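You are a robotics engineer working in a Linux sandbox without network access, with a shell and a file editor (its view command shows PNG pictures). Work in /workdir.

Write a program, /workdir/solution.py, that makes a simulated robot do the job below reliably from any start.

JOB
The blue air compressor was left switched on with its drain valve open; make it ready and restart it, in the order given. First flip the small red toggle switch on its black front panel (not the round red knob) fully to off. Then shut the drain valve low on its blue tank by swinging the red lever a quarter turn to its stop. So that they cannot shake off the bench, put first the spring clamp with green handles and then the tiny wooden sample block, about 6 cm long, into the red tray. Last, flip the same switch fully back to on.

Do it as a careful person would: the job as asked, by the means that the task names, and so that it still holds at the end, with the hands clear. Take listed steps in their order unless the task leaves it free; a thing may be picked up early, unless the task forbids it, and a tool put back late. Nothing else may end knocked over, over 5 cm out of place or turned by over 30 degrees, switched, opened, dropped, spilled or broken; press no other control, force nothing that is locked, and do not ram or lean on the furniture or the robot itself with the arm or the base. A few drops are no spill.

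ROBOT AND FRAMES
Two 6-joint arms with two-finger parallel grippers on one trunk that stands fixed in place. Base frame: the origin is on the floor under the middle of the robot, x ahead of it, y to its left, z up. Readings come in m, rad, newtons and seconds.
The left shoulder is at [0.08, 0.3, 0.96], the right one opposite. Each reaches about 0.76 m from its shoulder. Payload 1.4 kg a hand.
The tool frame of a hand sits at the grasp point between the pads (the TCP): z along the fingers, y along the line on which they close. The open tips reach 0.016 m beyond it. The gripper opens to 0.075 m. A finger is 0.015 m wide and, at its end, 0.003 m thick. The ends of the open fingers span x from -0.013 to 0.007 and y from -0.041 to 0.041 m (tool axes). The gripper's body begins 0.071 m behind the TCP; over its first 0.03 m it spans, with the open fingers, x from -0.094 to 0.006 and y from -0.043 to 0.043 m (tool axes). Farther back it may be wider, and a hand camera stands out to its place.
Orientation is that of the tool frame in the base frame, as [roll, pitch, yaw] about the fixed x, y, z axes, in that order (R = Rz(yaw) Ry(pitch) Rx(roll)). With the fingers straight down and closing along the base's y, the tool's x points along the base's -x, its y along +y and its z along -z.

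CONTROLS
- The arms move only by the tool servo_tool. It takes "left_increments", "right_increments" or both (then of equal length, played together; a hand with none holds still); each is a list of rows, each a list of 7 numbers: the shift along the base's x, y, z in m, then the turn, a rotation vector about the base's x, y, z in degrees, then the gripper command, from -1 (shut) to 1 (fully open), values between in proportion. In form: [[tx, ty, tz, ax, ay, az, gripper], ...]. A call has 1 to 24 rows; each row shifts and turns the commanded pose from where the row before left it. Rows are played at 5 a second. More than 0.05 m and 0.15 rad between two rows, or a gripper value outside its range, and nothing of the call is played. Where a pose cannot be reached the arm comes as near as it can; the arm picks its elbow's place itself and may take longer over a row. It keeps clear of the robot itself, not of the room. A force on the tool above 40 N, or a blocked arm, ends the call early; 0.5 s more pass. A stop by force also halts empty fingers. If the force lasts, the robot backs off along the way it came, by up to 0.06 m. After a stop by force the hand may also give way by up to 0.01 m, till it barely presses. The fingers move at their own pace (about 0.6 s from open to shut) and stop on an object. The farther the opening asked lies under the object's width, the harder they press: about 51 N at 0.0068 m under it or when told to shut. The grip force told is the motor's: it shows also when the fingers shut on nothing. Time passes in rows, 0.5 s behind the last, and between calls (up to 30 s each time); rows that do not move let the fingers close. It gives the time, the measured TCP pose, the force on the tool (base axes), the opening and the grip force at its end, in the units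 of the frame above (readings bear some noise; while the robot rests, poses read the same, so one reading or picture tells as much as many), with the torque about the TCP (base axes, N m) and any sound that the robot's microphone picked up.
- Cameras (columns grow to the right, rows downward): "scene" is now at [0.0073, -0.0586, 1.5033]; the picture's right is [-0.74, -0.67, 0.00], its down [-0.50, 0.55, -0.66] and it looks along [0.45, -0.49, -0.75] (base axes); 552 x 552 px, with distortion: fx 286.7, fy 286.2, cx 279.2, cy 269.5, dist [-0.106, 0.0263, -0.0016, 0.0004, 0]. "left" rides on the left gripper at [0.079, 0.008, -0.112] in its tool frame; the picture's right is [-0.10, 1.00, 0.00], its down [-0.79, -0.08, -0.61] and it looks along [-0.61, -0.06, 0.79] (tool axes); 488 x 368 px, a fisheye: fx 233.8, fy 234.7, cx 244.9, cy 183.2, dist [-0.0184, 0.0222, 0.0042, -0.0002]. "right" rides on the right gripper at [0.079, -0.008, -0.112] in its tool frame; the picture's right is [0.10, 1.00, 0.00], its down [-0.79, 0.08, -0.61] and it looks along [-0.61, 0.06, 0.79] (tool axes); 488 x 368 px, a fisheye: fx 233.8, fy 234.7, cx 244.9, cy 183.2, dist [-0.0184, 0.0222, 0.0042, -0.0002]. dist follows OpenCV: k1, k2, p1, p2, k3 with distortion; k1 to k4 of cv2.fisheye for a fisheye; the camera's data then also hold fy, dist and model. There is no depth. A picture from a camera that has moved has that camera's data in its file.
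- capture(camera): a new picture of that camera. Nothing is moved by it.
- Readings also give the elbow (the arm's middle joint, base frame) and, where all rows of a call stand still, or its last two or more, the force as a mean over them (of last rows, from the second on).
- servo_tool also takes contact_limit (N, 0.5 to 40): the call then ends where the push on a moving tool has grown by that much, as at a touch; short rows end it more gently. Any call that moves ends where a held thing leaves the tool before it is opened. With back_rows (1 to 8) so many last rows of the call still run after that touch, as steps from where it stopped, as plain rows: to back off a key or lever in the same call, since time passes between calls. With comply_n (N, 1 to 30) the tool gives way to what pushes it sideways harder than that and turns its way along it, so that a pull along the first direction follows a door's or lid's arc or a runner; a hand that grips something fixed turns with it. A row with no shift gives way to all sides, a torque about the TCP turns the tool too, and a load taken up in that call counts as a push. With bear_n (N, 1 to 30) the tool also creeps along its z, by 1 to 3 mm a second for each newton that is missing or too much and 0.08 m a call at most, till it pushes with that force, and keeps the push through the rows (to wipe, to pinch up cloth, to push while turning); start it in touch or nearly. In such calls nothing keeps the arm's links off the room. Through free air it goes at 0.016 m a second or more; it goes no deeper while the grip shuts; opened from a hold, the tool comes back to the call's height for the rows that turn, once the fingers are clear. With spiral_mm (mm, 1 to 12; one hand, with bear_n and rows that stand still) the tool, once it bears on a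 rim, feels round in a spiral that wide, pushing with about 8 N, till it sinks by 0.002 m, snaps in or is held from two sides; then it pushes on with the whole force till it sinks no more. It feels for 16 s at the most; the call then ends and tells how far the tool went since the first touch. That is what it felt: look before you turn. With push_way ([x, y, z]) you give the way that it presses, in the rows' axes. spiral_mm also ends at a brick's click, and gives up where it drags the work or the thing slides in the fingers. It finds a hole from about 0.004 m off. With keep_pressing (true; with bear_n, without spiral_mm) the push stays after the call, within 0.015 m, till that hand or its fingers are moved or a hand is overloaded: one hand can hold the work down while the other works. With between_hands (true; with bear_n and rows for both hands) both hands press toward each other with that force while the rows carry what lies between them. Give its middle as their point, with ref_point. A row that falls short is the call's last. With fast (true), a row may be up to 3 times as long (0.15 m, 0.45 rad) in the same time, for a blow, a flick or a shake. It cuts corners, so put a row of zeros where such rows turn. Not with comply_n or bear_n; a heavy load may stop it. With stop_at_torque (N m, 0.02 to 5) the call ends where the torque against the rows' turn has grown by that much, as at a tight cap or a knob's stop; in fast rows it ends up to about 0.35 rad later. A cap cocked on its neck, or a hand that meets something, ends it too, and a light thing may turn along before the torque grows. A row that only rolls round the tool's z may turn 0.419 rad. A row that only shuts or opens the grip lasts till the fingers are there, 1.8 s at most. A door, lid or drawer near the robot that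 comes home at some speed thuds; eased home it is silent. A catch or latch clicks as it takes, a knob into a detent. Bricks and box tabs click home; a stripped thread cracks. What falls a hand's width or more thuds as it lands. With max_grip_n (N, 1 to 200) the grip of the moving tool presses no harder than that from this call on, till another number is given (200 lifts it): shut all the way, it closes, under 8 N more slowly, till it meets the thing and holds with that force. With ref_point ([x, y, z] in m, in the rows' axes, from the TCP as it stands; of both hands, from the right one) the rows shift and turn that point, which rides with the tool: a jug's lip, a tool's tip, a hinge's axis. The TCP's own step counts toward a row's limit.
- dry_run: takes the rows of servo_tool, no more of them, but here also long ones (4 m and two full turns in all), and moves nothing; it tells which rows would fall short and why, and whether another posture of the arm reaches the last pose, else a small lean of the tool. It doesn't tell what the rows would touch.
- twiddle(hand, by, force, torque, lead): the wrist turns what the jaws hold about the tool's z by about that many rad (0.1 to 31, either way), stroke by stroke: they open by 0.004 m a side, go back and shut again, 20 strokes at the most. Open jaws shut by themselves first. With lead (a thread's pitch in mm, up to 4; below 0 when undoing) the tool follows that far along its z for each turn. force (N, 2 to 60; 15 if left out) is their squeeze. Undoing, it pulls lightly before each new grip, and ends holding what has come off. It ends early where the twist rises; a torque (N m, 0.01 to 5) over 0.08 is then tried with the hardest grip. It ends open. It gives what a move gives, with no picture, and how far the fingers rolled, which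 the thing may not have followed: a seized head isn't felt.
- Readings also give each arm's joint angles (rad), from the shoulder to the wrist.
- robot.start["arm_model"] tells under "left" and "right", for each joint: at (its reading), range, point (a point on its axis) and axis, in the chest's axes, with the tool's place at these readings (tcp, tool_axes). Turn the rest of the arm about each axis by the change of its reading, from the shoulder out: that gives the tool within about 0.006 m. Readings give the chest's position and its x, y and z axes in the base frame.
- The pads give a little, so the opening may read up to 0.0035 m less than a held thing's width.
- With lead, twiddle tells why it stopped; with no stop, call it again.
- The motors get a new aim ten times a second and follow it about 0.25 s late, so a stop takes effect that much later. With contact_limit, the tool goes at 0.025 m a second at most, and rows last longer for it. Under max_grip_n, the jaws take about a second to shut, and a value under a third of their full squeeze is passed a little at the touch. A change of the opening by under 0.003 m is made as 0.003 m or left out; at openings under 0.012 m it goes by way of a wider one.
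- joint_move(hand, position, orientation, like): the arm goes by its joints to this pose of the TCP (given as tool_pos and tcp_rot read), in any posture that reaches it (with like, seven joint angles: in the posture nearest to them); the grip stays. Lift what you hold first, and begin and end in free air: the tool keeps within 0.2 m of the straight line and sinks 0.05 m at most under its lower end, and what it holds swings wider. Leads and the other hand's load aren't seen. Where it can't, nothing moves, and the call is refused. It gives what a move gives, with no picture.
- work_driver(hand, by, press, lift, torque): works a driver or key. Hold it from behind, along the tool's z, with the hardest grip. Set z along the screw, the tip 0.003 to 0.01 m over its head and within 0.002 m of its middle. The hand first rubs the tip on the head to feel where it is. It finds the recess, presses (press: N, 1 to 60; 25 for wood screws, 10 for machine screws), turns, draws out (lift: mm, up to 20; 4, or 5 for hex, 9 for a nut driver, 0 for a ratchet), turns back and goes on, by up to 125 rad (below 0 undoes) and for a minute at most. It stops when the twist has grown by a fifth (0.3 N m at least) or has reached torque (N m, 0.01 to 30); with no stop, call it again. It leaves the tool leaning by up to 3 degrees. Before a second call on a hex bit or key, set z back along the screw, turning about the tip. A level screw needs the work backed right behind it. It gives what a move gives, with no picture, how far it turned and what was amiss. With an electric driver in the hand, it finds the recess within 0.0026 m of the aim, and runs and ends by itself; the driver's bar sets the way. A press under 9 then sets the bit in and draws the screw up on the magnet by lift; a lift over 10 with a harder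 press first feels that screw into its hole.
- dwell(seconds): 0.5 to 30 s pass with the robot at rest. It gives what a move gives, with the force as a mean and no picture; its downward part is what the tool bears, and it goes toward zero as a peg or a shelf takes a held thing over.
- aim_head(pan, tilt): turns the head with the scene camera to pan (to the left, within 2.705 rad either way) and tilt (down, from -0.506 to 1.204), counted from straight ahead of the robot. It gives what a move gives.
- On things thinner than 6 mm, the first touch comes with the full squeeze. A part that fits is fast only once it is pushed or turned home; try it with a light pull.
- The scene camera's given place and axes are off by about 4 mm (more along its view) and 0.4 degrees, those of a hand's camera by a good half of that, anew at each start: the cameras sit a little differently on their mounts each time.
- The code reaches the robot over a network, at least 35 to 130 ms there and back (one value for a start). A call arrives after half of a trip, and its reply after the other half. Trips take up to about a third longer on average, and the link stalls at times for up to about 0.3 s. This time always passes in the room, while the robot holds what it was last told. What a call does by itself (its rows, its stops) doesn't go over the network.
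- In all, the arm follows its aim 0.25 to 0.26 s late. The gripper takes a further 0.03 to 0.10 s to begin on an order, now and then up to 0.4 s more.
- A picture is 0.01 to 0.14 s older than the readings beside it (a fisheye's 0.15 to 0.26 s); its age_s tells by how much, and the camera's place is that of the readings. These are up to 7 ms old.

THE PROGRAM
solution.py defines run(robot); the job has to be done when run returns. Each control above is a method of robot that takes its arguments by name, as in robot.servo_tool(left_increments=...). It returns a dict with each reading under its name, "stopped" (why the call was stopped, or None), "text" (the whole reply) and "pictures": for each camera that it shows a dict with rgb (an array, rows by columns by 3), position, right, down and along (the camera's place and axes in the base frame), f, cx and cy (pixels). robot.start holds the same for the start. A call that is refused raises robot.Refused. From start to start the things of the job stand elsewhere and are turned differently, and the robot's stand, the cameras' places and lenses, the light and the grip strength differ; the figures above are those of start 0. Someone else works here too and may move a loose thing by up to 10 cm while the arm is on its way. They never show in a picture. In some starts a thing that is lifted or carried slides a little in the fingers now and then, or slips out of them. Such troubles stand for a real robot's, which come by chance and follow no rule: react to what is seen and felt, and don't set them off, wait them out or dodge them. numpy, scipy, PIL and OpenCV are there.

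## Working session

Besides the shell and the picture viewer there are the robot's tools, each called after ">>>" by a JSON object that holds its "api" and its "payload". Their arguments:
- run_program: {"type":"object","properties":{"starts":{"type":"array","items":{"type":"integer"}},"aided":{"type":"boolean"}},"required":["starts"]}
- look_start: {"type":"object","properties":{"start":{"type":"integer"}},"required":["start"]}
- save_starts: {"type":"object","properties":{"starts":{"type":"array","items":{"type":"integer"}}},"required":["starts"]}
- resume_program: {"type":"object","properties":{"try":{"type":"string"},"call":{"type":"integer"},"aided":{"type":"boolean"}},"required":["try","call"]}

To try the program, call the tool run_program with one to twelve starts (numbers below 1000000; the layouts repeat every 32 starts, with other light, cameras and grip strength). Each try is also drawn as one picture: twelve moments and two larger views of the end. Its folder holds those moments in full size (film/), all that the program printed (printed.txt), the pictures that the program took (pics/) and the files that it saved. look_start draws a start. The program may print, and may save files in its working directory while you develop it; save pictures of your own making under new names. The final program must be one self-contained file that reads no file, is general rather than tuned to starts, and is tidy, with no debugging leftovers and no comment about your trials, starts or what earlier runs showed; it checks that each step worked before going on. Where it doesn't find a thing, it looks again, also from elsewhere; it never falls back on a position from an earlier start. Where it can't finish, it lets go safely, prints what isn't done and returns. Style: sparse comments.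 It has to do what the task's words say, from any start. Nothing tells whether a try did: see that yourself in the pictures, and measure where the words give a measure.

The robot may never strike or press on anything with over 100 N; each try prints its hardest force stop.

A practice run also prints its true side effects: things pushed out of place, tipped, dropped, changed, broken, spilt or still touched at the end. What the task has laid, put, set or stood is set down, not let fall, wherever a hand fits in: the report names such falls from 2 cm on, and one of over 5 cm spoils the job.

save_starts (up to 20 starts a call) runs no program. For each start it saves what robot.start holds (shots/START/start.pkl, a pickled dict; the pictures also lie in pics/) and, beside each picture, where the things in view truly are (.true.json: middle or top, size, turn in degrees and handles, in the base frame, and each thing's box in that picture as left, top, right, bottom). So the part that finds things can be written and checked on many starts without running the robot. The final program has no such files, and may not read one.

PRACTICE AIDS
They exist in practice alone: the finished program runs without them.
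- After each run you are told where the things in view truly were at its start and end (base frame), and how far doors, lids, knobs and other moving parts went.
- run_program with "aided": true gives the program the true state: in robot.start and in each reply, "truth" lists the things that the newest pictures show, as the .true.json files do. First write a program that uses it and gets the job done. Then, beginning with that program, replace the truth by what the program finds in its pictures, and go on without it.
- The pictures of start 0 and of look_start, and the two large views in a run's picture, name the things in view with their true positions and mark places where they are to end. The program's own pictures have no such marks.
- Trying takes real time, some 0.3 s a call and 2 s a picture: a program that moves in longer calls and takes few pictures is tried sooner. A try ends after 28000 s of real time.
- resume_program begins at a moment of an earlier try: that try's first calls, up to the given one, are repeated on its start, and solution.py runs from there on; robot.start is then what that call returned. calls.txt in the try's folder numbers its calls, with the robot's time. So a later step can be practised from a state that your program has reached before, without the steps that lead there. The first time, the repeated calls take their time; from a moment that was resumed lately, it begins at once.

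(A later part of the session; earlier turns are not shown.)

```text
truly, parts that move: compressor switch turns from -24 (shut) to 24 (open) degrees: 24 at the start, -24 to 24 on the way, 23.8 at the end; tank drain valve turns from 0 (shut) to 90 (open) degrees: 90 at the start, -0 to 90 on the way, -0 at the end; spring clamp handle turns from 0 (shut) to 38 (open) degrees: -0 at the start, -0 to -0 on the way, -0 at the end; nailer safety nose slides from 0 (shut) to 6 (open) mm: -0 at the start, -0 to -0 on the way, -0 at the end; nailer trigger slides from 0 (shut) to 6 (open) mm: -0 at the start, -0 to -0 on the way, -0 at the end; nailer magazine slides from 0 (shut) to 110 (open) mm: 0 at the start, 0 to 0 on the way, 0 at the end; pulls drawer slides from 0 (shut) to 328 (open) mm: 0 at the start, 0 to 0 on the way, 0 at the end; nailer magazine catch turns from 0 (shut) to 14 (open) degrees: -0 at the start, -0 to -0 on the way, -0 at the end
Done: switch off
Done: drain valve shut
Done: clamp into the tray
Done: block into the tray
Done: switch on

start 1029: the program ran to its end; ended at 344 s after 198 calls; force stops 0; side effects: none; picture: runs/043_start1029/film.png
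truly, at the start (base frame, m): compressor switch middle [0.731, 0.13, 1.064], turned to 24.0 degrees (shut -24.0, open 24.0); tank drain valve middle [0.737, 0.16, 0.951], turned to 90.0 degrees (shut 0.0, open 90.0); spring clamp middle [0.371, 0.266, 0.89], turned -64.0 degrees; reject tray middle [0.558, 0.005, 0.91], turned 90.0 degrees; oak sample middle [0.576, 0.171, 0.889], turned 133.0 degrees; spring clamp handle middle [0.339, 0.241, 0.89], turned to -0.0 degrees (shut 0.0, open 38.0); nailer trigger middle [0.494, -0.265, 0.906], slid to -0.0 (shut 0.0, open 0.006); brad nailer middle [0.537, -0.245, 0.906], turned 90.0 degrees; nailer safety nose middle [0.44, -0.142, 0.906], slid to -0.0 (shut 0.0, open 0.006); newel block middle [0.53, 0.45, 0.924], turned -10.0 degrees; nailer magazine middle [0.56, -0.151, 0.904], slid to 0.0 (shut 0.0, open 0.11); niche back middle [0.43, -0.6, 0.886], turned -93.0 degrees; hinges drawer middle [0.564, 0.543, 0.761], slid to 0.0 (shut 0.0, open 0.328); nailer magazine catch middle [0.625, -0.136, 0.906], turned to -0.0 degrees (shut 0.0, open 14.0); pulls drawer middle [0.564, -0.073, 0.761], slid to 0.0 (shut 0.0, open 0.328)
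truly, at the end (base frame, m): compressor switch middle [0.731, 0.13, 1.064], turned to 24.0 degrees (shut -24.0, open 24.0); tank drain valve middle [0.737, 0.141, 0.931], turned to -0.0 degrees (shut 0.0, open 90.0); spring clamp middle [0.599, 0.023, 0.894], turned -76.0 degrees; reject tray middle [0.558, 0.008, 0.91], turned 90.0 degrees; oak sample middle [0.517, -0.037, 0.893], turned 90.0 degrees; vise jaw middle [0.32, 0.75, 0.955], slid to 0.0493 (shut 0.0, open 0.1); vise screw middle [0.251, 0.718, 0.888], turned to 3547.5 degrees (shut 0.0, open 7200.0); brad nailer middle [0.537, -0.245, 0.906], turned 90.0 degrees; nailer trigger middle [0.494, -0.265, 0.906], slid to -0.0 (shut 0.0, open 0.006); niche back middle [0.43, -0.6, 0.886], turned -93.0 degrees; staple gun lever middle [0.631, -0.654, 1.004], turned to -0.0 degrees (shut 0.0, open 24.0); newel block middle [0.53, 0.45, 0.924], turned -10.0 degrees; nailer safety nose middle [0.44, -0.142, 0.906], slid to -0.0 (shut 0.0, open 0.006); nailer magazine middle [0.56, -0.151, 0.904], slid to 0.0 (shut 0.0, open 0.11); staple gun middle [0.63, -0.658, 0.927], turned -100.0 degrees
truly, parts that move: compressor switch turns from -24 (shut) to 24 (open) degrees: 24 at the start, -24 to 24 on the way, 24 at the end; tank drain valve turns from 0 (shut) to 90 (open) degrees: 90 at the start, -0 to 90 on the way, -0 at the end; spring clamp handle turns from 0 (shut) to 38 (open) degrees: -0 at the start, -0 to -0 on the way, -0 at the end; nailer trigger slides from 0 (shut) to 6 (open) mm: -0 at the start, -0 to -0 on the way, -0 at the end; nailer safety nose slides from 0 (shut) to 6 (open) mm: -0 at the start, -0 to -0 on the way, -0 at the end; nailer magazine slides from 0 (shut) to 110 (open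) mm: 0 at the start, 0 to 0 on the way, 0 at the end; hinges drawer slides from 0 (shut) to 328 (open) mm: 0 at the start, 0 to 0 on the way, 0 at the end; nailer magazine catch turns from 0 (shut) to 14 (open) degrees: -0 at the start, -0 to -0 on the way, -0 at the end
Done: switch off
Done: drain valve shut
Done: clamp into the tray
Done: block into the tray
Done: switch on

start 1030: the program ran to its end; ended at 344 s after 197 calls; force stops 0; side effects: none; picture: runs/043_start1030/film.png
truly, at the start (base frame, m): compressor switch middle [0.681, 0.08, 1.064], turned to 24.0 degrees (shut -24.0, open 24.0); tank drain valve middle [0.687, 0.11, 0.951], turned to 90.0 degrees (shut 0.0, open 90.0); spring clamp middle [0.528, 0.253, 0.89], turned -39.0 degrees; reject tray middle [0.508, -0.045, 0.91], turned 90.0 degrees; oak sample middle [0.38, -0.048, 0.889], turned 57.0 degrees; newel block middle [0.48, 0.4, 0.924], turned -10.0 degrees; spring clamp handle middle [0.51, 0.217, 0.89], turned to -0.0 degrees (shut 0.0, open 38.0); nailer trigger middle [0.444, -0.315, 0.906], slid to -0.0 (shut 0.0, open 0.006); brad nailer middle [0.487, -0.295, 0.906], turned 90.0 degrees; niche back middle [0.38, -0.65, 0.886], turned -93.0 degrees; nailer safety nose middle [0.39, -0.192, 0.906], slid to -0.0 (shut 0.0, open 0.006); safety valve ring middle [0.675, 0.27, 1.058], slid to -0.0 (shut 0.0, open 0.008); hinges drawer middle [0.514, 0.493, 0.761], slid to 0.0 (shut 0.0, open 0.328); nailer magazine middle [0.51, -0.201, 0.904], slid to 0.0 (shut 0.0, open 0.11); air regulator knob middle [0.685, 0.17, 1.058], turned to 45.0 degrees (shut -90.0, open 90.0); vise screw middle [0.201, 0.668, 0.888], turned to 3547.5 degrees (shut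 0.0, open 7200.0)
truly, at the end (base frame, m): compressor switch middle [0.681, 0.08, 1.064], turned to 24.0 degrees (shut -24.0, open 24.0); tank drain valve middle [0.688, 0.09, 0.931], turned to -0.0 degrees (shut 0.0, open 90.0); spring clamp middle [0.545, -0.04, 0.894], turned -91.0 degrees; reject tray middle [0.508, -0.045, 0.91], turned 90.0 degrees; oak sample middle [0.463, -0.092, 0.893], turned 90.0 degrees; vise jaw middle [0.27, 0.7, 0.955], slid to 0.0493 (shut 0.0, open 0.1); brad nailer middle [0.487, -0.295, 0.906], turned 90.0 degrees; nailer trigger middle [0.444, -0.315, 0.906], slid to -0.0 (shut 0.0, open 0.006); vise screw middle [0.201, 0.668, 0.888], turned to 3547.5 degrees (shut 0.0, open 7200.0); nailer safety nose middle [0.39, -0.192, 0.906], slid to -0.0 (shut 0.0, open 0.006); newel block middle [0.48, 0.4, 0.924], turned -10.0 degrees; niche back middle [0.38, -0.65, 0.886], turned -93.0 degrees; nailer magazine middle [0.51, -0.201, 0.904], slid to 0.0 (shut 0.0, open 0.11); staple gun lever middle [0.581, -0.704, 1.004], turned to -0.0 degrees (shut 0.0, open 24.0); nailer magazine catch middle [0.575, -0.186, 0.906], turned to -0.0 degrees (shut 0.0, open 14.0); staple gun middle [0.58, -0.708, 0.927], turned -100.0 degrees
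truly, parts that move: compressor switch turns from -24 (shut) to 24 (open) degrees: 24 at the start, -24 to 24 on the way, 24 at the end; tank drain valve turns from 0 (shut) to 90 (open) degrees: 90 at the start, -0 to 90 on the way, -0 at the end; spring clamp handle turns from 0 (shut) to 38 (open) degrees: -0 at the start, -0 to -0 on the way, -0 at the end; nailer trigger slides from 0 (shut) to 6 (open) mm: -0 at the start, -0 to -0 on the way, -0 at the end; nailer safety nose slides from 0 (shut) to 6 (open) mm: -0 at the start, -0 to -0 on the way, -0 at the end; safety valve ring slides from 0 (shut) to 8 (open) mm: -0 at the start, -0 to -0 on the way, -0 at the end; hinges drawer slides from 0 (shut) to 328 (open) mm: 0 at the start, 0 to 0 on the way, 0 at the end; nailer magazine slides from 0 (shut) to 110 (open) mm: 0 at the start, 0 to 0 on the way, 0 at the end
Done: switch off
Done: drain valve shut
Done: clamp into the tray
Done: block into the tray
Done: switch on

start 1031: the program ran to its end; ended at 355 s after 202 calls; force stops 1, the hardest at 40 N; side effects: none; picture: runs/043_start1031/film.png
truly, at the start (base frame, m): compressor switch middle [0.637, 0.609, 1.064], turned to 24.0 degrees (shut -24.0, open 24.0); tank drain valve middle [0.621, 0.634, 0.951], turned to 90.0 degrees (shut 0.0, open 90.0); spring clamp middle [0.385, 0.482, 0.89], turned 44.0 degrees; reject tray middle [0.603, 0.398, 0.91], turned 135.0 degrees; oak sample middle [0.468, 0.252, 0.889], turned 141.0 degrees; spring clamp handle middle [0.419, 0.459, 0.89], turned to -0.0 degrees (shut 0.0, open 38.0); nailer safety nose middle [0.624, 0.211, 0.906], slid to -0.0 (shut 0.0, open 0.006); pulls drawer middle [0.662, 0.347, 0.761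], slid to 0.0 (shut 0.0, open 0.328); nailer magazine middle [0.714, 0.289, 0.904], slid to 0.0 (shut 0.0, open 0.11)
truly, at the end (base frame, m): compressor switch middle [0.637, 0.609, 1.064], turned to 24.0 degrees (shut -24.0, open 24.0); tank drain valve middle [0.634, 0.621, 0.931], turned to -0.0 degrees (shut 0.0, open 90.0); spring clamp middle [0.601, 0.404, 0.894], turned 134.0 degrees; reject tray middle [0.603, 0.398, 0.91], turned 135.0 degrees; oak sample middle [0.547, 0.398, 0.893], turned 135.0 degrees; vise jaw middle [-0.092, 0.757, 0.955], slid to 0.0493 (shut 0.0, open 0.1); newel block middle [0.269, 0.693, 0.924], turned 35.0 degrees; vise screw middle [-0.118, 0.685, 0.888], turned to 3547.5 degrees (shut 0.0, open 7200.0)
truly, parts that move: compressor switch turns from -24 (shut) to 24 (open) degrees: 24 at the start, -24 to 24 on the way, 24 at the end; tank drain valve turns from 0 (shut) to 90 (open) degrees: 90 at the start, -0 to 90 on the way, -0 at the end; spring clamp handle turns from 0 (shut) to 38 (open) degrees: -0 at the start, -0 to -0 on the way, -0 at the end; nailer safety nose slides from 0 (shut) to 6 (open) mm: -0 at the start, -0 to -0 on the way, -0 at the end; pulls drawer slides from 0 (shut) to 328 (open) mm: 0 at the start, 0 to 0 on the way, 0 at the end; nailer magazine slides from 0 (shut) to 110 (open) mm: 0 at the start, 0 to 0 on the way, 0 at the end; air regulator knob turns from -90 (shut) to 90 (open) degrees: 45 at the start, 45 to 45 on the way, 45 at the end; safety valve ring slides from 0 (shut) to 8 (open) mm: -0 at the start, -0 to -0 on the way, -0 at the end
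Done: switch off
Done: drain valve shut
Done: clamp into the tray
Trying again: the clamp is out of reach
Done: block into the tray
Done: switch on

start 1032: the program ran to its end; ended at 381 s after 230 calls; force stops 0; side effects: none; picture: runs/043_start1032/film.png
truly, at the start (base frame, m): compressor switch middle [0.731, -0.02, 1.064], turned to 24.0 degrees (shut -24.0, open 24.0); tank drain valve middle [0.737, 0.01, 0.951], turned to 90.0 degrees (shut 0.0, open 90.0); spring clamp middle [0.508, 0.181, 0.89], turned -52.0 degrees; reject tray middle [0.558, -0.145, 0.91], turned 90.0 degrees; oak sample middle [0.391, -0.085, 0.889], turned -102.0 degrees; nailer safety nose middle [0.44, -0.292, 0.906], slid to -0.0 (shut 0.0, open 0.006); nailer trigger middle [0.494, -0.415, 0.906], slid to -0.0 (shut 0.0, open 0.006); brad nailer middle [0.537, -0.395, 0.906], turned 90.0 degrees; newel block middle [0.53, 0.3, 0.924], turned -10.0 degrees; spring clamp handle middle [0.482, 0.149, 0.89], turned to -0.0 degrees (shut 0.0, open 38.0); nailer magazine middle [0.56, -0.301, 0.904], slid to 0.0 (shut 0.0, open 0.11); vise screw middle [0.251, 0.568, 0.888], turned to 3547.5 degrees (shut 0.0, open 7200.0); pulls drawer middle [0.564, -0.223, 0.761], slid to 0.0 (shut 0.0, open 0.328); hinges drawer middle [0.564, 0.393, 0.761], slid to 0.0 (shut 0.0, open 0.328); vise jaw middle [0.32, 0.6, 0.955], slid to 0.0493 (shut 0.0, open 0.1); nailer magazine catch middle [0.625, -0.286, 0.906], turned to -0.0 degrees (shut 0.0, open 14.0)
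truly, at the end (base frame, m): compressor switch middle [0.731, -0.02, 1.064], turned to 24.0 degrees (shut -24.0, open 24.0); tank drain valve middle [0.738, -0.01, 0.931], turned to -0.0 degrees (shut 0.0, open 90.0); spring clamp middle [0.608, -0.157, 0.894], turned -90.0 degrees; reject tray middle [0.558, -0.142, 0.91], turned 90.0 degrees; oak sample middle [0.52, -0.188, 0.893], turned -91.0 degrees; vise jaw middle [0.32, 0.6, 0.955], slid to 0.0493 (shut 0.0, open 0.1); vise screw middle [0.251, 0.568, 0.888], turned to 3547.5 degrees (shut 0.0, open 7200.0); nailer trigger middle [0.494, -0.415, 0.906], slid to -0.0 (shut 0.0, open 0.006); brad nailer middle [0.537, -0.395, 0.906], turned 90.0 degrees; nailer safety nose middle [0.44, -0.292, 0.906], slid to -0.0 (shut 0.0, open 0.006); niche back middle [0.43, -0.75, 0.886], turned -93.0 degrees; nailer magazine middle [0.56, -0.301, 0.904], slid to 0.0 (shut 0.0, open 0.11); newel block middle [0.53, 0.3, 0.924], turned -10.0 degrees; nailer magazine catch middle [0.625, -0.286, 0.906], turned to -0.0 degrees (shut 0.0, open 14.0)
truly, parts that move: compressor switch turns from -24 (shut) to 24 (open) degrees: 24 at the start, -24 to 24 on the way, 24 at the end; tank drain valve turns from 0 (shut) to 90 (open) degrees: 90 at the start, -0 to 90 on the way, -0 at the end; nailer safety nose slides from 0 (shut) to 6 (open) mm: -0 at the start, -0 to -0 on the way, -0 at the end; nailer trigger slides from 0 (shut) to 6 (open) mm: -0 at the start, -0 to -0 on the way, -0 at the end; spring clamp handle turns from 0 (shut) to 38 (open) degrees: -0 at the start, -0 to -0 on the way, -0 at the end; nailer magazine slides from 0 (shut) to 110 (open) mm: 0 at the start, 0 to 0 on the way, 0 at the end; vise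 screw turns from 0 (shut) to 7200 (open) degrees: 3547.5 at the start, 3547.5 to 3547.5 on the way, 3547.5 at the end; pulls drawer slides from 0 (shut) to 328 (open) mm: 0 at the start, 0 to 0 on the way, 0 at the end
Done: switch off
Done: drain valve shut
Done: clamp into the tray
Done: block into the tray
Done: switch on

start 1033: the program ran to its end; ended at 357 s after 202 calls; force stops 0; side effects: none; picture: runs/043_start1033/film.png
truly, at the start (base frame, m): compressor switch middle [0.731, -0.07, 1.064], turned to 24.0 degrees (shut -24.0, open 24.0); tank drain valve middle [0.737, -0.04, 0.951], turned to 90.0 degrees (shut 0.0, open 90.0); spring clamp middle [0.495, 0.056, 0.89], turned -124.0 degrees; reject tray middle [0.558, -0.195, 0.91], turned 90.0 degrees; oak sample middle [0.361, -0.164, 0.889], turned -140.0 degrees; vise screw middle [0.251, 0.518, 0.888], turned to 3547.5 degrees (shut 0.0, open 7200.0); newel block middle [0.53, 0.25, 0.924], turned -10.0 degrees; brad nailer middle [0.537, -0.445, 0.906], turned 90.0 degrees; vise jaw middle [0.32, 0.55, 0.955], slid to 0.0493 (shut 0.0, open 0.1); nailer magazine middle [0.56, -0.351, 0.904], slid to 0.0 (shut 0.0, open 0.11); spring clamp handle middle [0.458, 0.071, 0.89], turned to -0.0 degrees (shut 0.0, open 38.0); pulls drawer middle [0.564, -0.273, 0.761], slid to 0.0 (shut 0.0, open 0.328); hinges drawer middle [0.564, 0.343, 0.761], slid to 0.0 (shut 0.0, open 0.328)
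truly, at the end (base frame, m): compressor switch middle [0.731, -0.07, 1.064], turned to 24.0 degrees (shut -24.0, open 24.0); tank drain valve middle [0.738, -0.06, 0.931], turned to -0.0 degrees (shut 0.0, open 90.0); spring clamp middle [0.598, -0.189, 0.894], turned -93.0 degrees; reject tray middle [0.558, -0.195, 0.91], turned 90.0 degrees; oak sample middle [0.512, -0.23, 0.893], turned 89.0 degrees; vise jaw middle [0.32, 0.55, 0.955], slid to 0.0493 (shut 0.0, open 0.1); vise screw middle [0.251, 0.518, 0.888], turned to 3547.5 degrees (shut 0.0, open 7200.0); nailer trigger middle [0.494, -0.465, 0.906], slid to -0.0 (shut 0.0, open 0.006); brad nailer middle [0.537, -0.445, 0.906], turned 90.0 degrees; nailer safety nose middle [0.44, -0.342, 0.906], slid to -0.0 (shut 0.0, open 0.006); nailer magazine middle [0.56, -0.351, 0.904], slid to 0.0 (shut 0.0, open 0.11); newel block middle [0.53, 0.25, 0.924], turned -10.0 degrees; niche back middle [0.43, -0.8, 0.886], turned -93.0 degrees; mixing cup middle [0.42, 0.86, 0.93], turned -90.0 degrees
truly, parts that move: compressor switch turns from -24 (shut) to 24 (open) degrees: 24 at the start, -24 to 24 on the way, 24 at the end; tank drain valve turns from 0 (shut) to 90 (open) degrees: 90 at the start, -0 to 90 on the way, -0 at the end; vise screw turns from 0 (shut) to 7200 (open) degrees: 3547.5 at the start, 3547.5 to 3547.5 on the way, 3547.5 at the end; vise jaw slides from 0 (shut) to 100 (open) mm: 49.3 at the start, 49.3 to 49.3 on the way, 49.3 at the end; nailer magazine slides from 0 (shut) to 110 (open) mm: 0 at the start, 0 to 0 on the way, 0 at the end; spring clamp handle turns from 0 (shut) to 38 (open) degrees: -0 at the start, -0 to -0 on the way, -0 at the end; pulls drawer slides from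 0 (shut) to 328 (open) mm: 0 at the start, 0 to 0 on the way, 0 at the end; hinges drawer slides from 0 (shut) to 328 (open) mm: 0 at the start, 0 to 0 on the way, 0 at the end
Done: switch off
Done: drain valve shut
Done: clamp into the tray
Done: block into the tray
Done: switch on
```

```bash
cd /workdir; ls runs/043_start1024/pics | grep png | tr '\n' ' '; echo; head -5 runs/043_start1031/calls.txt | cut -c1-250; grep -n -i "stop\|force" runs/043_start1031/calls.txt | cut -c1-260 | head; cat dev/mont.py
```

```text
000_left.png 000_right.png 000_scene.png 008_scene.png 013_scene.png 017_right.png 020_right.png 039_right.png 043_right.png 046_right.png 070_right.png 074_right.png 077_right.png 095_right.png 099_right.png 102_right.png 117_right.png 123_scene.png 127_right.png 131_right.png 144_right.png 154_right.png 159_scene.png 163_right.png 166_right.png 176_right.png 178_right.png 189_right.png 192_right.png 197_right.png 215_right.png 
1 4.0 s servo_tool
2 8.0 s servo_tool
3 11.4 s servo_tool
4 14.4 s servo_tool
5 15.5 s aim_head
import sys,cv2,numpy as np,os
# usage: mont.py out cols scale files...
out=sys.argv[1]; cols=int(sys.argv[2]); sc=float(sys.argv[3]); ims=[]
for f in sys.argv[4:]:
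    crop=None
    if ':' in f: f,c=f.split(':'); crop=list(map(int,c.split(',')))
    im=cv2.imread(f)
    if crop: im=im[crop[1]:crop[3],crop[0]:crop[2]]
    im=cv2.resize(im,None,fx=sc,fy=sc,interpolation=cv2.INTER_CUBIC if sc>1 else cv2.INTER_AREA)
    cv2.putText(im,'/'.join(f.split('/')[-3::2])[-28:],(4,14),0,0.5,(0,255,255),1)
    ims.append(im)
H=max(i.shape[0] for i in ims); W=max(i.shape[1] for i in ims)
rows=(len(ims)+cols-1)//cols
M=np.zeros((rows*H,cols*W,3),np.uint8)
for k,i in enumerate(ims): M[k//cols*H:k//cols*H+i.shape[0],k%cols*W:k%cols*W+i.shape[1]]=i
cv2.imwrite(out,M)
```

View /workdir/runs/043_start1031/film.png

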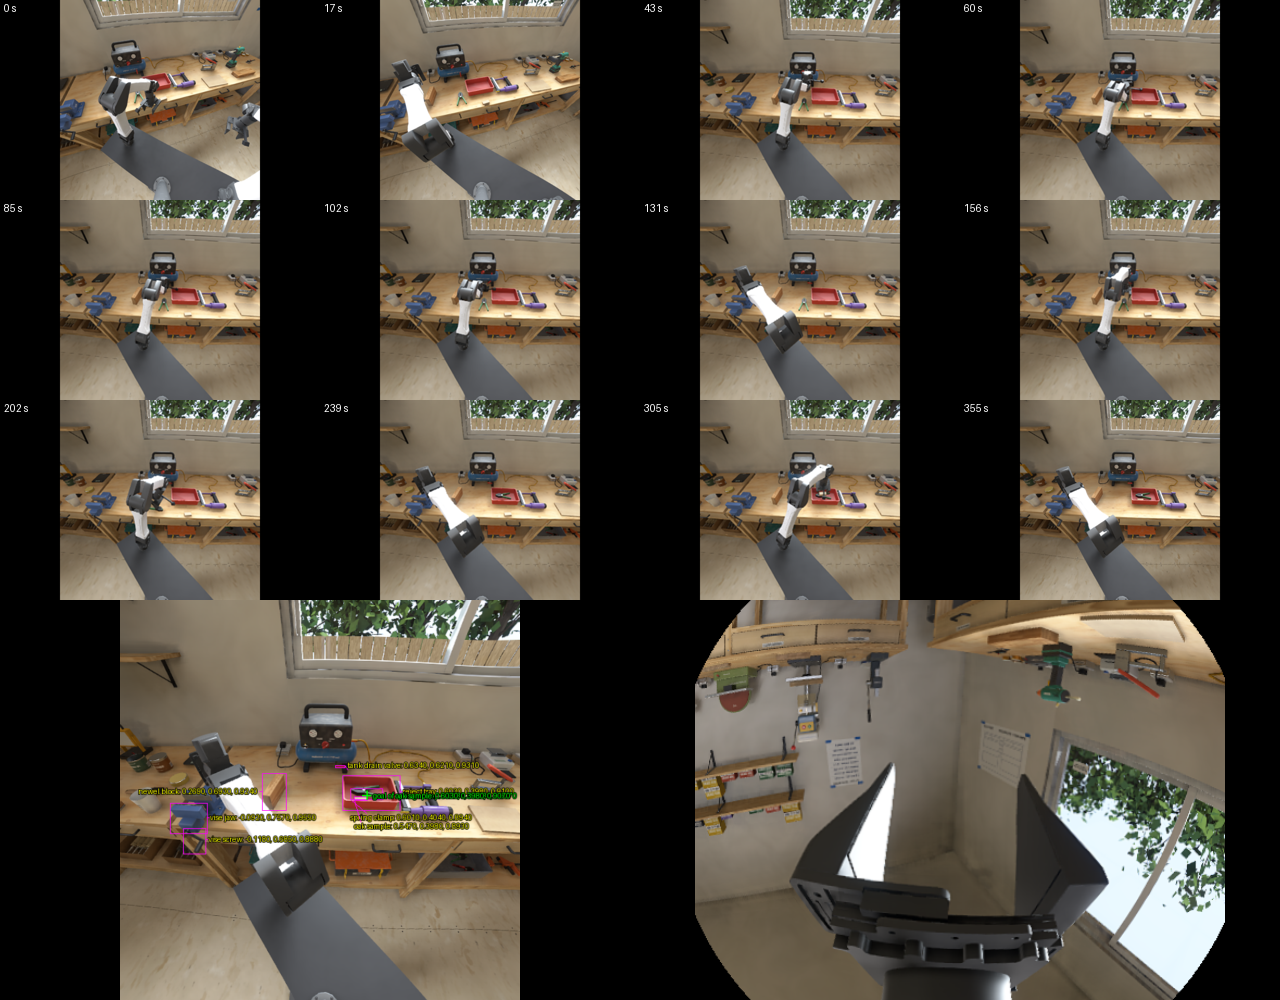

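```bash
cd /workdir && python dev/mont.py /tmp/m1.png 3 0.9 runs/043_start1024/pics/{017,039,043,117,197,215}_right.png; cat runs/043_start1031/calls.txt | awk '{printf "%s:%s:%s ", $1,$2,substr($4,1,5)} END{print ""}' | fold -w 220; ls runs/043_start1031 runs/043_start1031/pics | grep -v json | tr '\n' ' '
```

```text
1:4.0:servo 2:8.0:servo 3:11.4:servo 4:14.4:servo 5:15.5:aim_h 6:16.6:dwell 7:16.7:captu 8:20.4:servo 9:21.7:aim_h 10:22.8:dwell 11:22.9:captu 12:38.0:servo 13:39.1:dwell 14:39.2:captu 15:40.6:servo 16:41.7:dwell 17:41.8
:captu 18:43.1:servo 19:44.1:servo 20:45.1:servo 21:47.2:servo 22:48.2:servo 23:49.5:servo 24:50.5:servo 25:51.5:servo 26:52.8:servo 27:53.6:servo 28:54.6:servo 29:55.7:servo 30:57.4:servo 31:58.4:servo 32:60.4:servo 33:
61.9:servo 34:63.0:dwell 35:63.0:captu 36:68.0:servo 37:69.1:dwell 38:69.2:captu 39:70.5:servo 40:71.6:dwell 41:71.7:captu 42:73.0:servo 43:74.0:servo 44:76.2:servo 45:77.2:servo 46:78.3:servo 47:79.3:servo 48:80.8:servo
 49:81.9:servo 50:82.9:servo 51:83.9:servo 52:84.9:servo 53:86.0:servo 54:87.0:servo 55:88.0:servo 56:89.0:servo 57:89.8:servo 58:90.9:servo 59:93.1:servo 60:95.4:servo 61:96.5:dwell 62:96.6:captu 63:100.5:servo 64:101.6
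:dwell 65:101.7:captu 66:103.1:servo 67:104.2:dwell 68:104.3:captu 69:105.6:servo 70:106.6:servo 71:108.8:servo 72:109.8:servo 73:110.9:servo 74:112.2:servo 75:113.2:servo 76:114.2:servo 77:115.2:servo 78:116.3:servo 79:
117.3:servo 80:118.3:servo 81:120.4:servo 82:121.2:joint 83:122.9:servo 84:124.0:dwell 85:124.2:captu 86:128.1:servo 87:131.3:servo 88:132.5:aim_h 89:133.6:dwell 90:133.7:captu 91:148.5:servo 92:149.6:dwell 93:149.7:capt
u 94:153.4:servo 95:154.5:dwell 96:154.6:captu 97:156.3:servo 98:157.3:servo 99:158.7:servo 100:159.8:servo 101:160.6:servo 102:162.1:servo 103:163.9:servo 104:168.9:servo 105:170.5:servo 106:171.6:servo 107:172.8:servo 
108:174.2:servo 109:176.0:servo 110:177.3:servo 111:178.4:dwell 112:178.5:captu 113:190.9:servo 114:194.7:servo 115:195.8:dwell 116:195.9:captu 117:197.8:servo 118:199.0:servo 119:200.2:dwell 120:200.3:captu 121:201.9:se
rvo 122:202.9:servo 123:204.2:servo 124:205.2:servo 125:206.0:servo 126:207.8:servo 127:209.6:servo 128:214.9:servo 129:218.1:servo 130:219.2:dwell 131:219.3:captu 132:223.3:servo 133:225.0:servo 134:226.0:servo 135:227.
1:servo 136:228.3:servo 137:229.3:servo 138:230.9:servo 139:232.1:servo 140:233.2:dwell 141:233.3:captu 142:239.2:servo 143:240.3:aim_h 144:241.5:dwell 145:241.6:captu 146:265.7:servo 147:269.3:servo 148:270.4:dwell 149:
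270.6:captu 150:289.5:servo 151:290.6:dwell 152:290.8:captu 153:292.3:servo 154:293.3:servo 155:294.4:dwell 156:294.6:captu 157:296.0:servo 158:297.0:servo 159:298.2:servo 160:299.2:servo 161:300.1:servo 162:301.6:servo 
163:303.4:servo 164:305.4:servo 165:306.5:dwell 166:306.6:captu 167:307.9:dwell 168:308.0:captu 169:310.4:servo 170:312.0:servo 171:313.0:servo 172:314.2:servo 173:315.2:servo 174:316.9:servo 175:318.0:servo 176:319.1:dw
ell 177:319.2:captu 178:325.4:servo 179:326.6:dwell 180:326.7:captu 181:328.0:servo 182:329.0:servo 183:330.1:dwell 184:330.2:captu 185:331.4:servo 186:332.5:servo 187:334.7:servo 188:335.8:servo 189:336.8:servo 190:337.
8:servo 191:338.9:servo 192:339.9:servo 193:340.7:servo 194:341.8:servo 195:342.8:servo 196:344.0:servo 197:345.0:servo 198:347.1:servo 199:348.5:servo 200:349.6:dwell 201:349.7:captu 202:355.4:servo 
runs/043_start1031: calls.txt film film.png pics printed.txt solution.py  runs/043_start1031/pics: 000_left.png 000_right.png 000_scene.png 009_scene.png 014_scene.png 018_left.png 021_left.png 043_left.png 047_left.png 050_left.png 076_left.png 080_left.png 083_left.png 103_left.png 109_scene.png 113_left.png 116_left.png 135_left.png 140_left.png 144_left.png 157_left.png 168_left.png 173_scene.png 178_left.png 182_left.png 186_left.png 197_left.png 199_left.png 208_left.png 212_left.png 216_left.png 234_left.png 
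```

View /tmp/m1.png

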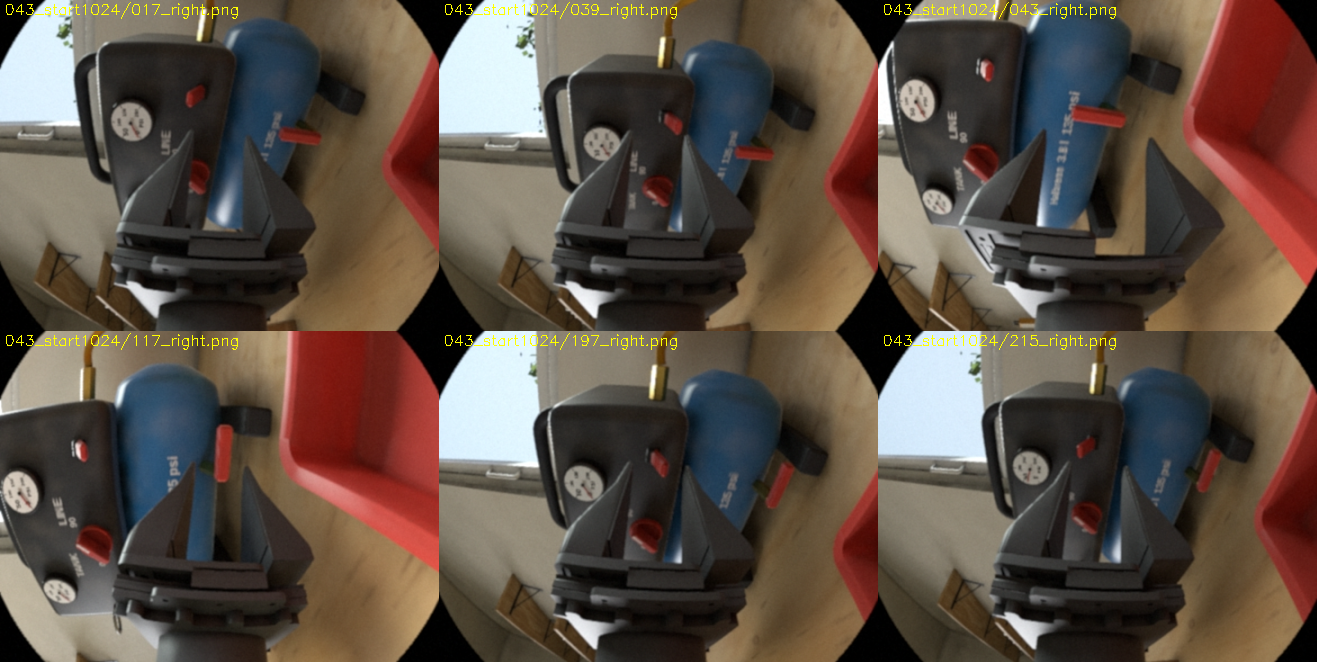

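>>> {"api": "run_program", "payload": {"starts": [1034,1035,1036,1037,1038,1039,1040,1041,1042,1049,1050,1051]}}

```text
start 1034: the program ran to its end; ended at 357 s after 212 calls; force stops 0; side effects: none; picture: runs/044_start1034/film.png
truly, at the start (base frame, m): tank drain valve middle [0.634, -0.621, 0.951], turned to 90.0 degrees (shut 0.0, open 90.0); spring clamp middle [0.476, -0.359, 0.89], turned 40.0 degrees; reject tray middle [0.398, -0.603, 0.91], turned 45.0 degrees; oak sample middle [0.304, -0.508, 0.889], turned 171.0 degrees; spring clamp handle middle [0.508, -0.384, 0.89], turned to -0.0 degrees (shut 0.0, open 38.0); vise screw middle [0.685, 0.118, 0.888], turned to 3547.5 degrees (shut 0.0, open 7200.0); pulls drawer middle [0.347, -0.662, 0.761], slid to 0.0 (shut 0.0, open 0.328); newel block middle [0.693, -0.269, 0.924], turned -55.0 degrees; nailer magazine middle [0.289, -0.714, 0.904], slid to 0.0 (shut 0.0, open 0.11); vise jaw middle [0.757, 0.092, 0.955], slid to 0.0493 (shut 0.0, open 0.1)
truly, at the end (base frame, m): tank drain valve middle [0.621, -0.634, 0.931], turned to -0.0 degrees (shut 0.0, open 90.0); spring clamp middle [0.386, -0.611, 0.894], turned 45.0 degrees; reject tray middle [0.398, -0.603, 0.91], turned 45.0 degrees; oak sample middle [0.392, -0.546, 0.893], turned 45.0 degrees; nailer trigger middle [0.162, -0.749, 0.906], slid to -0.0 (shut 0.0, open 0.006); nailer safety nose middle [0.211, -0.624, 0.906], slid to -0.0 (shut 0.0, open 0.006); brad nailer middle [0.206, -0.765, 0.906], turned 45.0 degrees; nailer magazine middle [0.289, -0.714, 0.904], slid to 0.0 (shut 0.0, open 0.11); nailer magazine catch middle [0.345, -0.751, 0.906], turned to -0.0 degrees (shut 0.0, open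 14.0); spring clamp handle middle [0.421, -0.633, 0.894], turned to -0.0 degrees (shut 0.0, open 38.0); vise screw middle [0.685, 0.118, 0.888], turned to 3547.5 degrees (shut 0.0, open 7200.0)
truly, parts that move: tank drain valve turns from 0 (shut) to 90 (open) degrees: 90 at the start, -0 to 90 on the way, -0 at the end; spring clamp handle turns from 0 (shut) to 38 (open) degrees: -0 at the start, -0 to -0 on the way, -0 at the end; vise screw turns from 0 (shut) to 7200 (open) degrees: 3547.5 at the start, 3547.5 to 3547.5 on the way, 3547.5 at the end; pulls drawer slides from 0 (shut) to 328 (open) mm: 0 at the start, 0 to 0 on the way, 0 at the end; nailer magazine slides from 0 (shut) to 110 (open) mm: 0 at the start, 0 to 0 on the way, 0 at the end; vise jaw slides from 0 (shut) to 100 (open) mm: 49.3 at the start, 49.3 to 49.3 on the way, 49.3 at the end; air regulator knob turns from -90 (shut) to 90 (open) degrees: 45 at the start, 45 to 45 on the way, 45 at the end; safety valve ring slides from 0 (shut) to 8 (open) mm: -0 at the start, -0 to -0 on the way, -0 at the end
Done: switch off
Done: drain valve shut
Done: clamp into the tray
Done: block into the tray
Done: switch on

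start 1035: the program ran to its end; ended at 311 s after 180 calls; force stops 0; side effects: none; picture: runs/044_start1035/film.png
truly, at the start (base frame, m): compressor switch middle [0.731, 0.13, 1.064], turned to 24.0 degrees (shut -24.0, open 24.0); tank drain valve middle [0.737, 0.16, 0.951], turned to 90.0 degrees (shut 0.0, open 90.0); spring clamp middle [0.395, 0.287, 0.89], turned 54.0 degrees; reject tray middle [0.558, 0.005, 0.91], turned 90.0 degrees; oak sample middle [0.4, 0.099, 0.889], turned 125.0 degrees; spring clamp handle middle [0.432, 0.271, 0.89], turned to -0.0 degrees (shut 0.0, open 38.0); nailer trigger middle [0.494, -0.265, 0.906], slid to -0.0 (shut 0.0, open 0.006); brad nailer middle [0.537, -0.245, 0.906], turned 90.0 degrees; nailer safety nose middle [0.44, -0.142, 0.906], slid to -0.0 (shut 0.0, open 0.006); newel block middle [0.53, 0.45, 0.924], turned -10.0 degrees; nailer magazine middle [0.56, -0.151, 0.904], slid to 0.0 (shut 0.0, open 0.11); niche back middle [0.43, -0.6, 0.886], turned -93.0 degrees; nailer magazine catch middle [0.625, -0.136, 0.906], turned to -0.0 degrees (shut 0.0, open 14.0); pulls drawer middle [0.564, -0.073, 0.761], slid to 0.0 (shut 0.0, open 0.328); hinges drawer middle [0.564, 0.543, 0.761], slid to 0.0 (shut 0.0, open 0.328)
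truly, at the end (base frame, m): compressor switch middle [0.731, 0.13, 1.064], turned to 24.0 degrees (shut -24.0, open 24.0); tank drain valve middle [0.737, 0.141, 0.931], turned to -0.0 degrees (shut 0.0, open 90.0); spring clamp middle [0.595, 0.035, 0.894], turned -76.0 degrees; reject tray middle [0.561, 0.011, 0.91], turned 89.0 degrees; oak sample middle [0.519, -0.036, 0.893], turned 89.0 degrees; vise jaw middle [0.32, 0.75, 0.955], slid to 0.0493 (shut 0.0, open 0.1); vise screw middle [0.251, 0.718, 0.888], turned to 3547.5 degrees (shut 0.0, open 7200.0); brad nailer middle [0.537, -0.245, 0.906], turned 90.0 degrees; nailer trigger middle [0.494, -0.265, 0.906], slid to -0.0 (shut 0.0, open 0.006); niche back middle [0.43, -0.6, 0.886], turned -93.0 degrees; staple gun lever middle [0.631, -0.654, 1.004], turned to -0.0 degrees (shut 0.0, open 24.0); nailer safety nose middle [0.44, -0.142, 0.906], slid to -0.0 (shut 0.0, open 0.006); newel block middle [0.53, 0.45, 0.924], turned -10.0 degrees; staple gun middle [0.63, -0.658, 0.927], turned -100.0 degrees; nailer magazine middle [0.56, -0.151, 0.904], slid to 0.0 (shut 0.0, open 0.11)
truly, parts that move: compressor switch turns from -24 (shut) to 24 (open) degrees: 24 at the start, -24 to 24 on the way, 24 at the end; tank drain valve turns from 0 (shut) to 90 (open) degrees: 90 at the start, -0 to 90 on the way, -0 at the end; spring clamp handle turns from 0 (shut) to 38 (open) degrees: -0 at the start, -0 to -0 on the way, -0 at the end; nailer trigger slides from 0 (shut) to 6 (open) mm: -0 at the start, -0 to -0 on the way, -0 at the end; nailer safety nose slides from 0 (shut) to 6 (open) mm: -0 at the start, -0 to -0 on the way, -0 at the end; nailer magazine slides from 0 (shut) to 110 (open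) mm: 0 at the start, 0 to 0 on the way, 0 at the end; nailer magazine catch turns from 0 (shut) to 14 (open) degrees: -0 at the start, -0 to -0 on the way, -0 at the end; pulls drawer slides from 0 (shut) to 328 (open) mm: 0 at the start, 0 to 0 on the way, 0 at the end
Done: switch off
Done: drain valve shut
Done: clamp into the tray
Done: block into the tray
Done: switch on

start 1036: the program ran to its end; ended at 312 s after 196 calls; force stops 0; side effects: none; picture: runs/044_start1036/film.png
truly, at the start (base frame, m): compressor switch middle [0.637, 0.609, 1.064], turned to 24.0 degrees (shut -24.0, open 24.0); tank drain valve middle [0.621, 0.634, 0.951], turned to 90.0 degrees (shut 0.0, open 90.0); spring clamp middle [0.301, 0.554, 0.89], turned -138.0 degrees; reject tray middle [0.603, 0.398, 0.91], turned 135.0 degrees; nailer safety nose middle [0.624, 0.211, 0.906], slid to -0.0 (shut 0.0, open 0.006); pulls drawer middle [0.662, 0.347, 0.761], slid to 0.0 (shut 0.0, open 0.328); newel block middle [0.269, 0.693, 0.924], turned 35.0 degrees; nailer magazine middle [0.714, 0.289, 0.904], slid to 0.0 (shut 0.0, open 0.11)
truly, at the end (base frame, m): compressor switch middle [0.637, 0.609, 1.064], turned to 24.0 degrees (shut -24.0, open 24.0); tank drain valve middle [0.634, 0.621, 0.931], turned to -0.0 degrees (shut 0.0, open 90.0); spring clamp middle [0.612, 0.395, 0.894], turned 136.0 degrees; reject tray middle [0.603, 0.398, 0.91], turned 135.0 degrees; oak sample middle [0.561, 0.396, 0.893], turned -44.0 degrees; vise jaw middle [-0.092, 0.757, 0.955], slid to 0.0493 (shut 0.0, open 0.1); newel block middle [0.269, 0.693, 0.924], turned 35.0 degrees; vise screw middle [-0.118, 0.685, 0.888], turned to 3547.5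 degrees (shut 0.0, open 7200.0)
truly, parts that move: compressor switch turns from -24 (shut) to 24 (open) degrees: 24 at the start, -24 to 24 on the way, 24 at the end; tank drain valve turns from 0 (shut) to 90 (open) degrees: 90 at the start, -0 to 90 on the way, -0 at the end; nailer safety nose slides from 0 (shut) to 6 (open) mm: -0 at the start, -0 to -0 on the way, -0 at the end; pulls drawer slides from 0 (shut) to 328 (open) mm: 0 at the start, 0 to 0 on the way, 0 at the end; nailer magazine slides from 0 (shut) to 110 (open) mm: 0 at the start, 0 to 0 on the way, 0 at the end; air regulator knob turns from -90 (shut) to 90 (open) degrees: 45 at the start, 45 to 45 on the way, 45 at the end; vise jaw slides from 0 (shut) to 100 (open) mm: 49.3 at the start, 49.3 to 49.3 on the way, 49.3 at the end; vise screw turns from 0 (shut) to 7200 (open) degrees: 3547.5 at the start, 3547.5 to 3547.5 on the way, 3547.5 at the end
Done: switch off
Done: drain valve shut
Done: clamp into the tray
Done: block into the tray
Done: switch on

start 1037: the program ran to its end; ended at 305 s after 171 calls; force stops 0; side effects: none; picture: runs/044_start1037/film.png
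truly, at the start (base frame, m): compressor switch middle [0.731, -0.07, 1.064], turned to 24.0 degrees (shut -24.0, open 24.0); tank drain valve middle [0.737, -0.04, 0.951], turned to 90.0 degrees (shut 0.0, open 90.0); spring clamp middle [0.39, 0.114, 0.89], turned 62.0 degrees; reject tray middle [0.558, -0.195, 0.91], turned 90.0 degrees; oak sample middle [0.434, -0.184, 0.889], turned 71.0 degrees; vise screw middle [0.251, 0.518, 0.888], turned to 3547.5 degrees (shut 0.0, open 7200.0); spring clamp handle middle [0.429, 0.102, 0.89], turned to -0.0 degrees (shut 0.0, open 38.0); newel block middle [0.53, 0.25, 0.924], turned -10.0 degrees; brad nailer middle [0.537, -0.445, 0.906], turned 90.0 degrees; nailer magazine middle [0.56, -0.351, 0.904], slid to 0.0 (shut 0.0, open 0.11); vise jaw middle [0.32, 0.55, 0.955], slid to 0.0493 (shut 0.0, open 0.1); pulls drawer middle [0.564, -0.273, 0.761], slid to 0.0 (shut 0.0, open 0.328); hinges drawer middle [0.564, 0.343, 0.761], slid to 0.0 (shut 0.0, open 0.328)
truly, at the end (base frame, m): compressor switch middle [0.731, -0.07, 1.064], turned to 24.0 degrees (shut -24.0, open 24.0); tank drain valve middle [0.737, -0.06, 0.931], turned to -0.0 degrees (shut 0.0, open 90.0); spring clamp middle [0.557, -0.202, 0.894], turned 76.0 degrees; reject tray middle [0.558, -0.195, 0.91], turned 90.0 degrees; oak sample middle [0.539, -0.135, 0.893], turned 75.0 degrees; vise jaw middle [0.32, 0.55, 0.955], slid to 0.0493 (shut 0.0, open 0.1); nailer trigger middle [0.494, -0.465, 0.906], slid to -0.0 (shut 0.0, open 0.006); brad nailer middle [0.537, -0.445, 0.906], turned 90.0 degrees; nailer safety nose middle [0.44, -0.342, 0.906], slid to -0.0 (shut 0.0, open 0.006); vise screw middle [0.251, 0.518, 0.888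], turned to 3547.5 degrees (shut 0.0, open 7200.0); newel block middle [0.53, 0.25, 0.924], turned -10.0 degrees; nailer magazine middle [0.56, -0.351, 0.904], slid to 0.0 (shut 0.0, open 0.11); niche back middle [0.43, -0.8, 0.886], turned -93.0 degrees; nailer magazine catch middle [0.625, -0.336, 0.906], turned to -0.0 degrees (shut 0.0, open 14.0)
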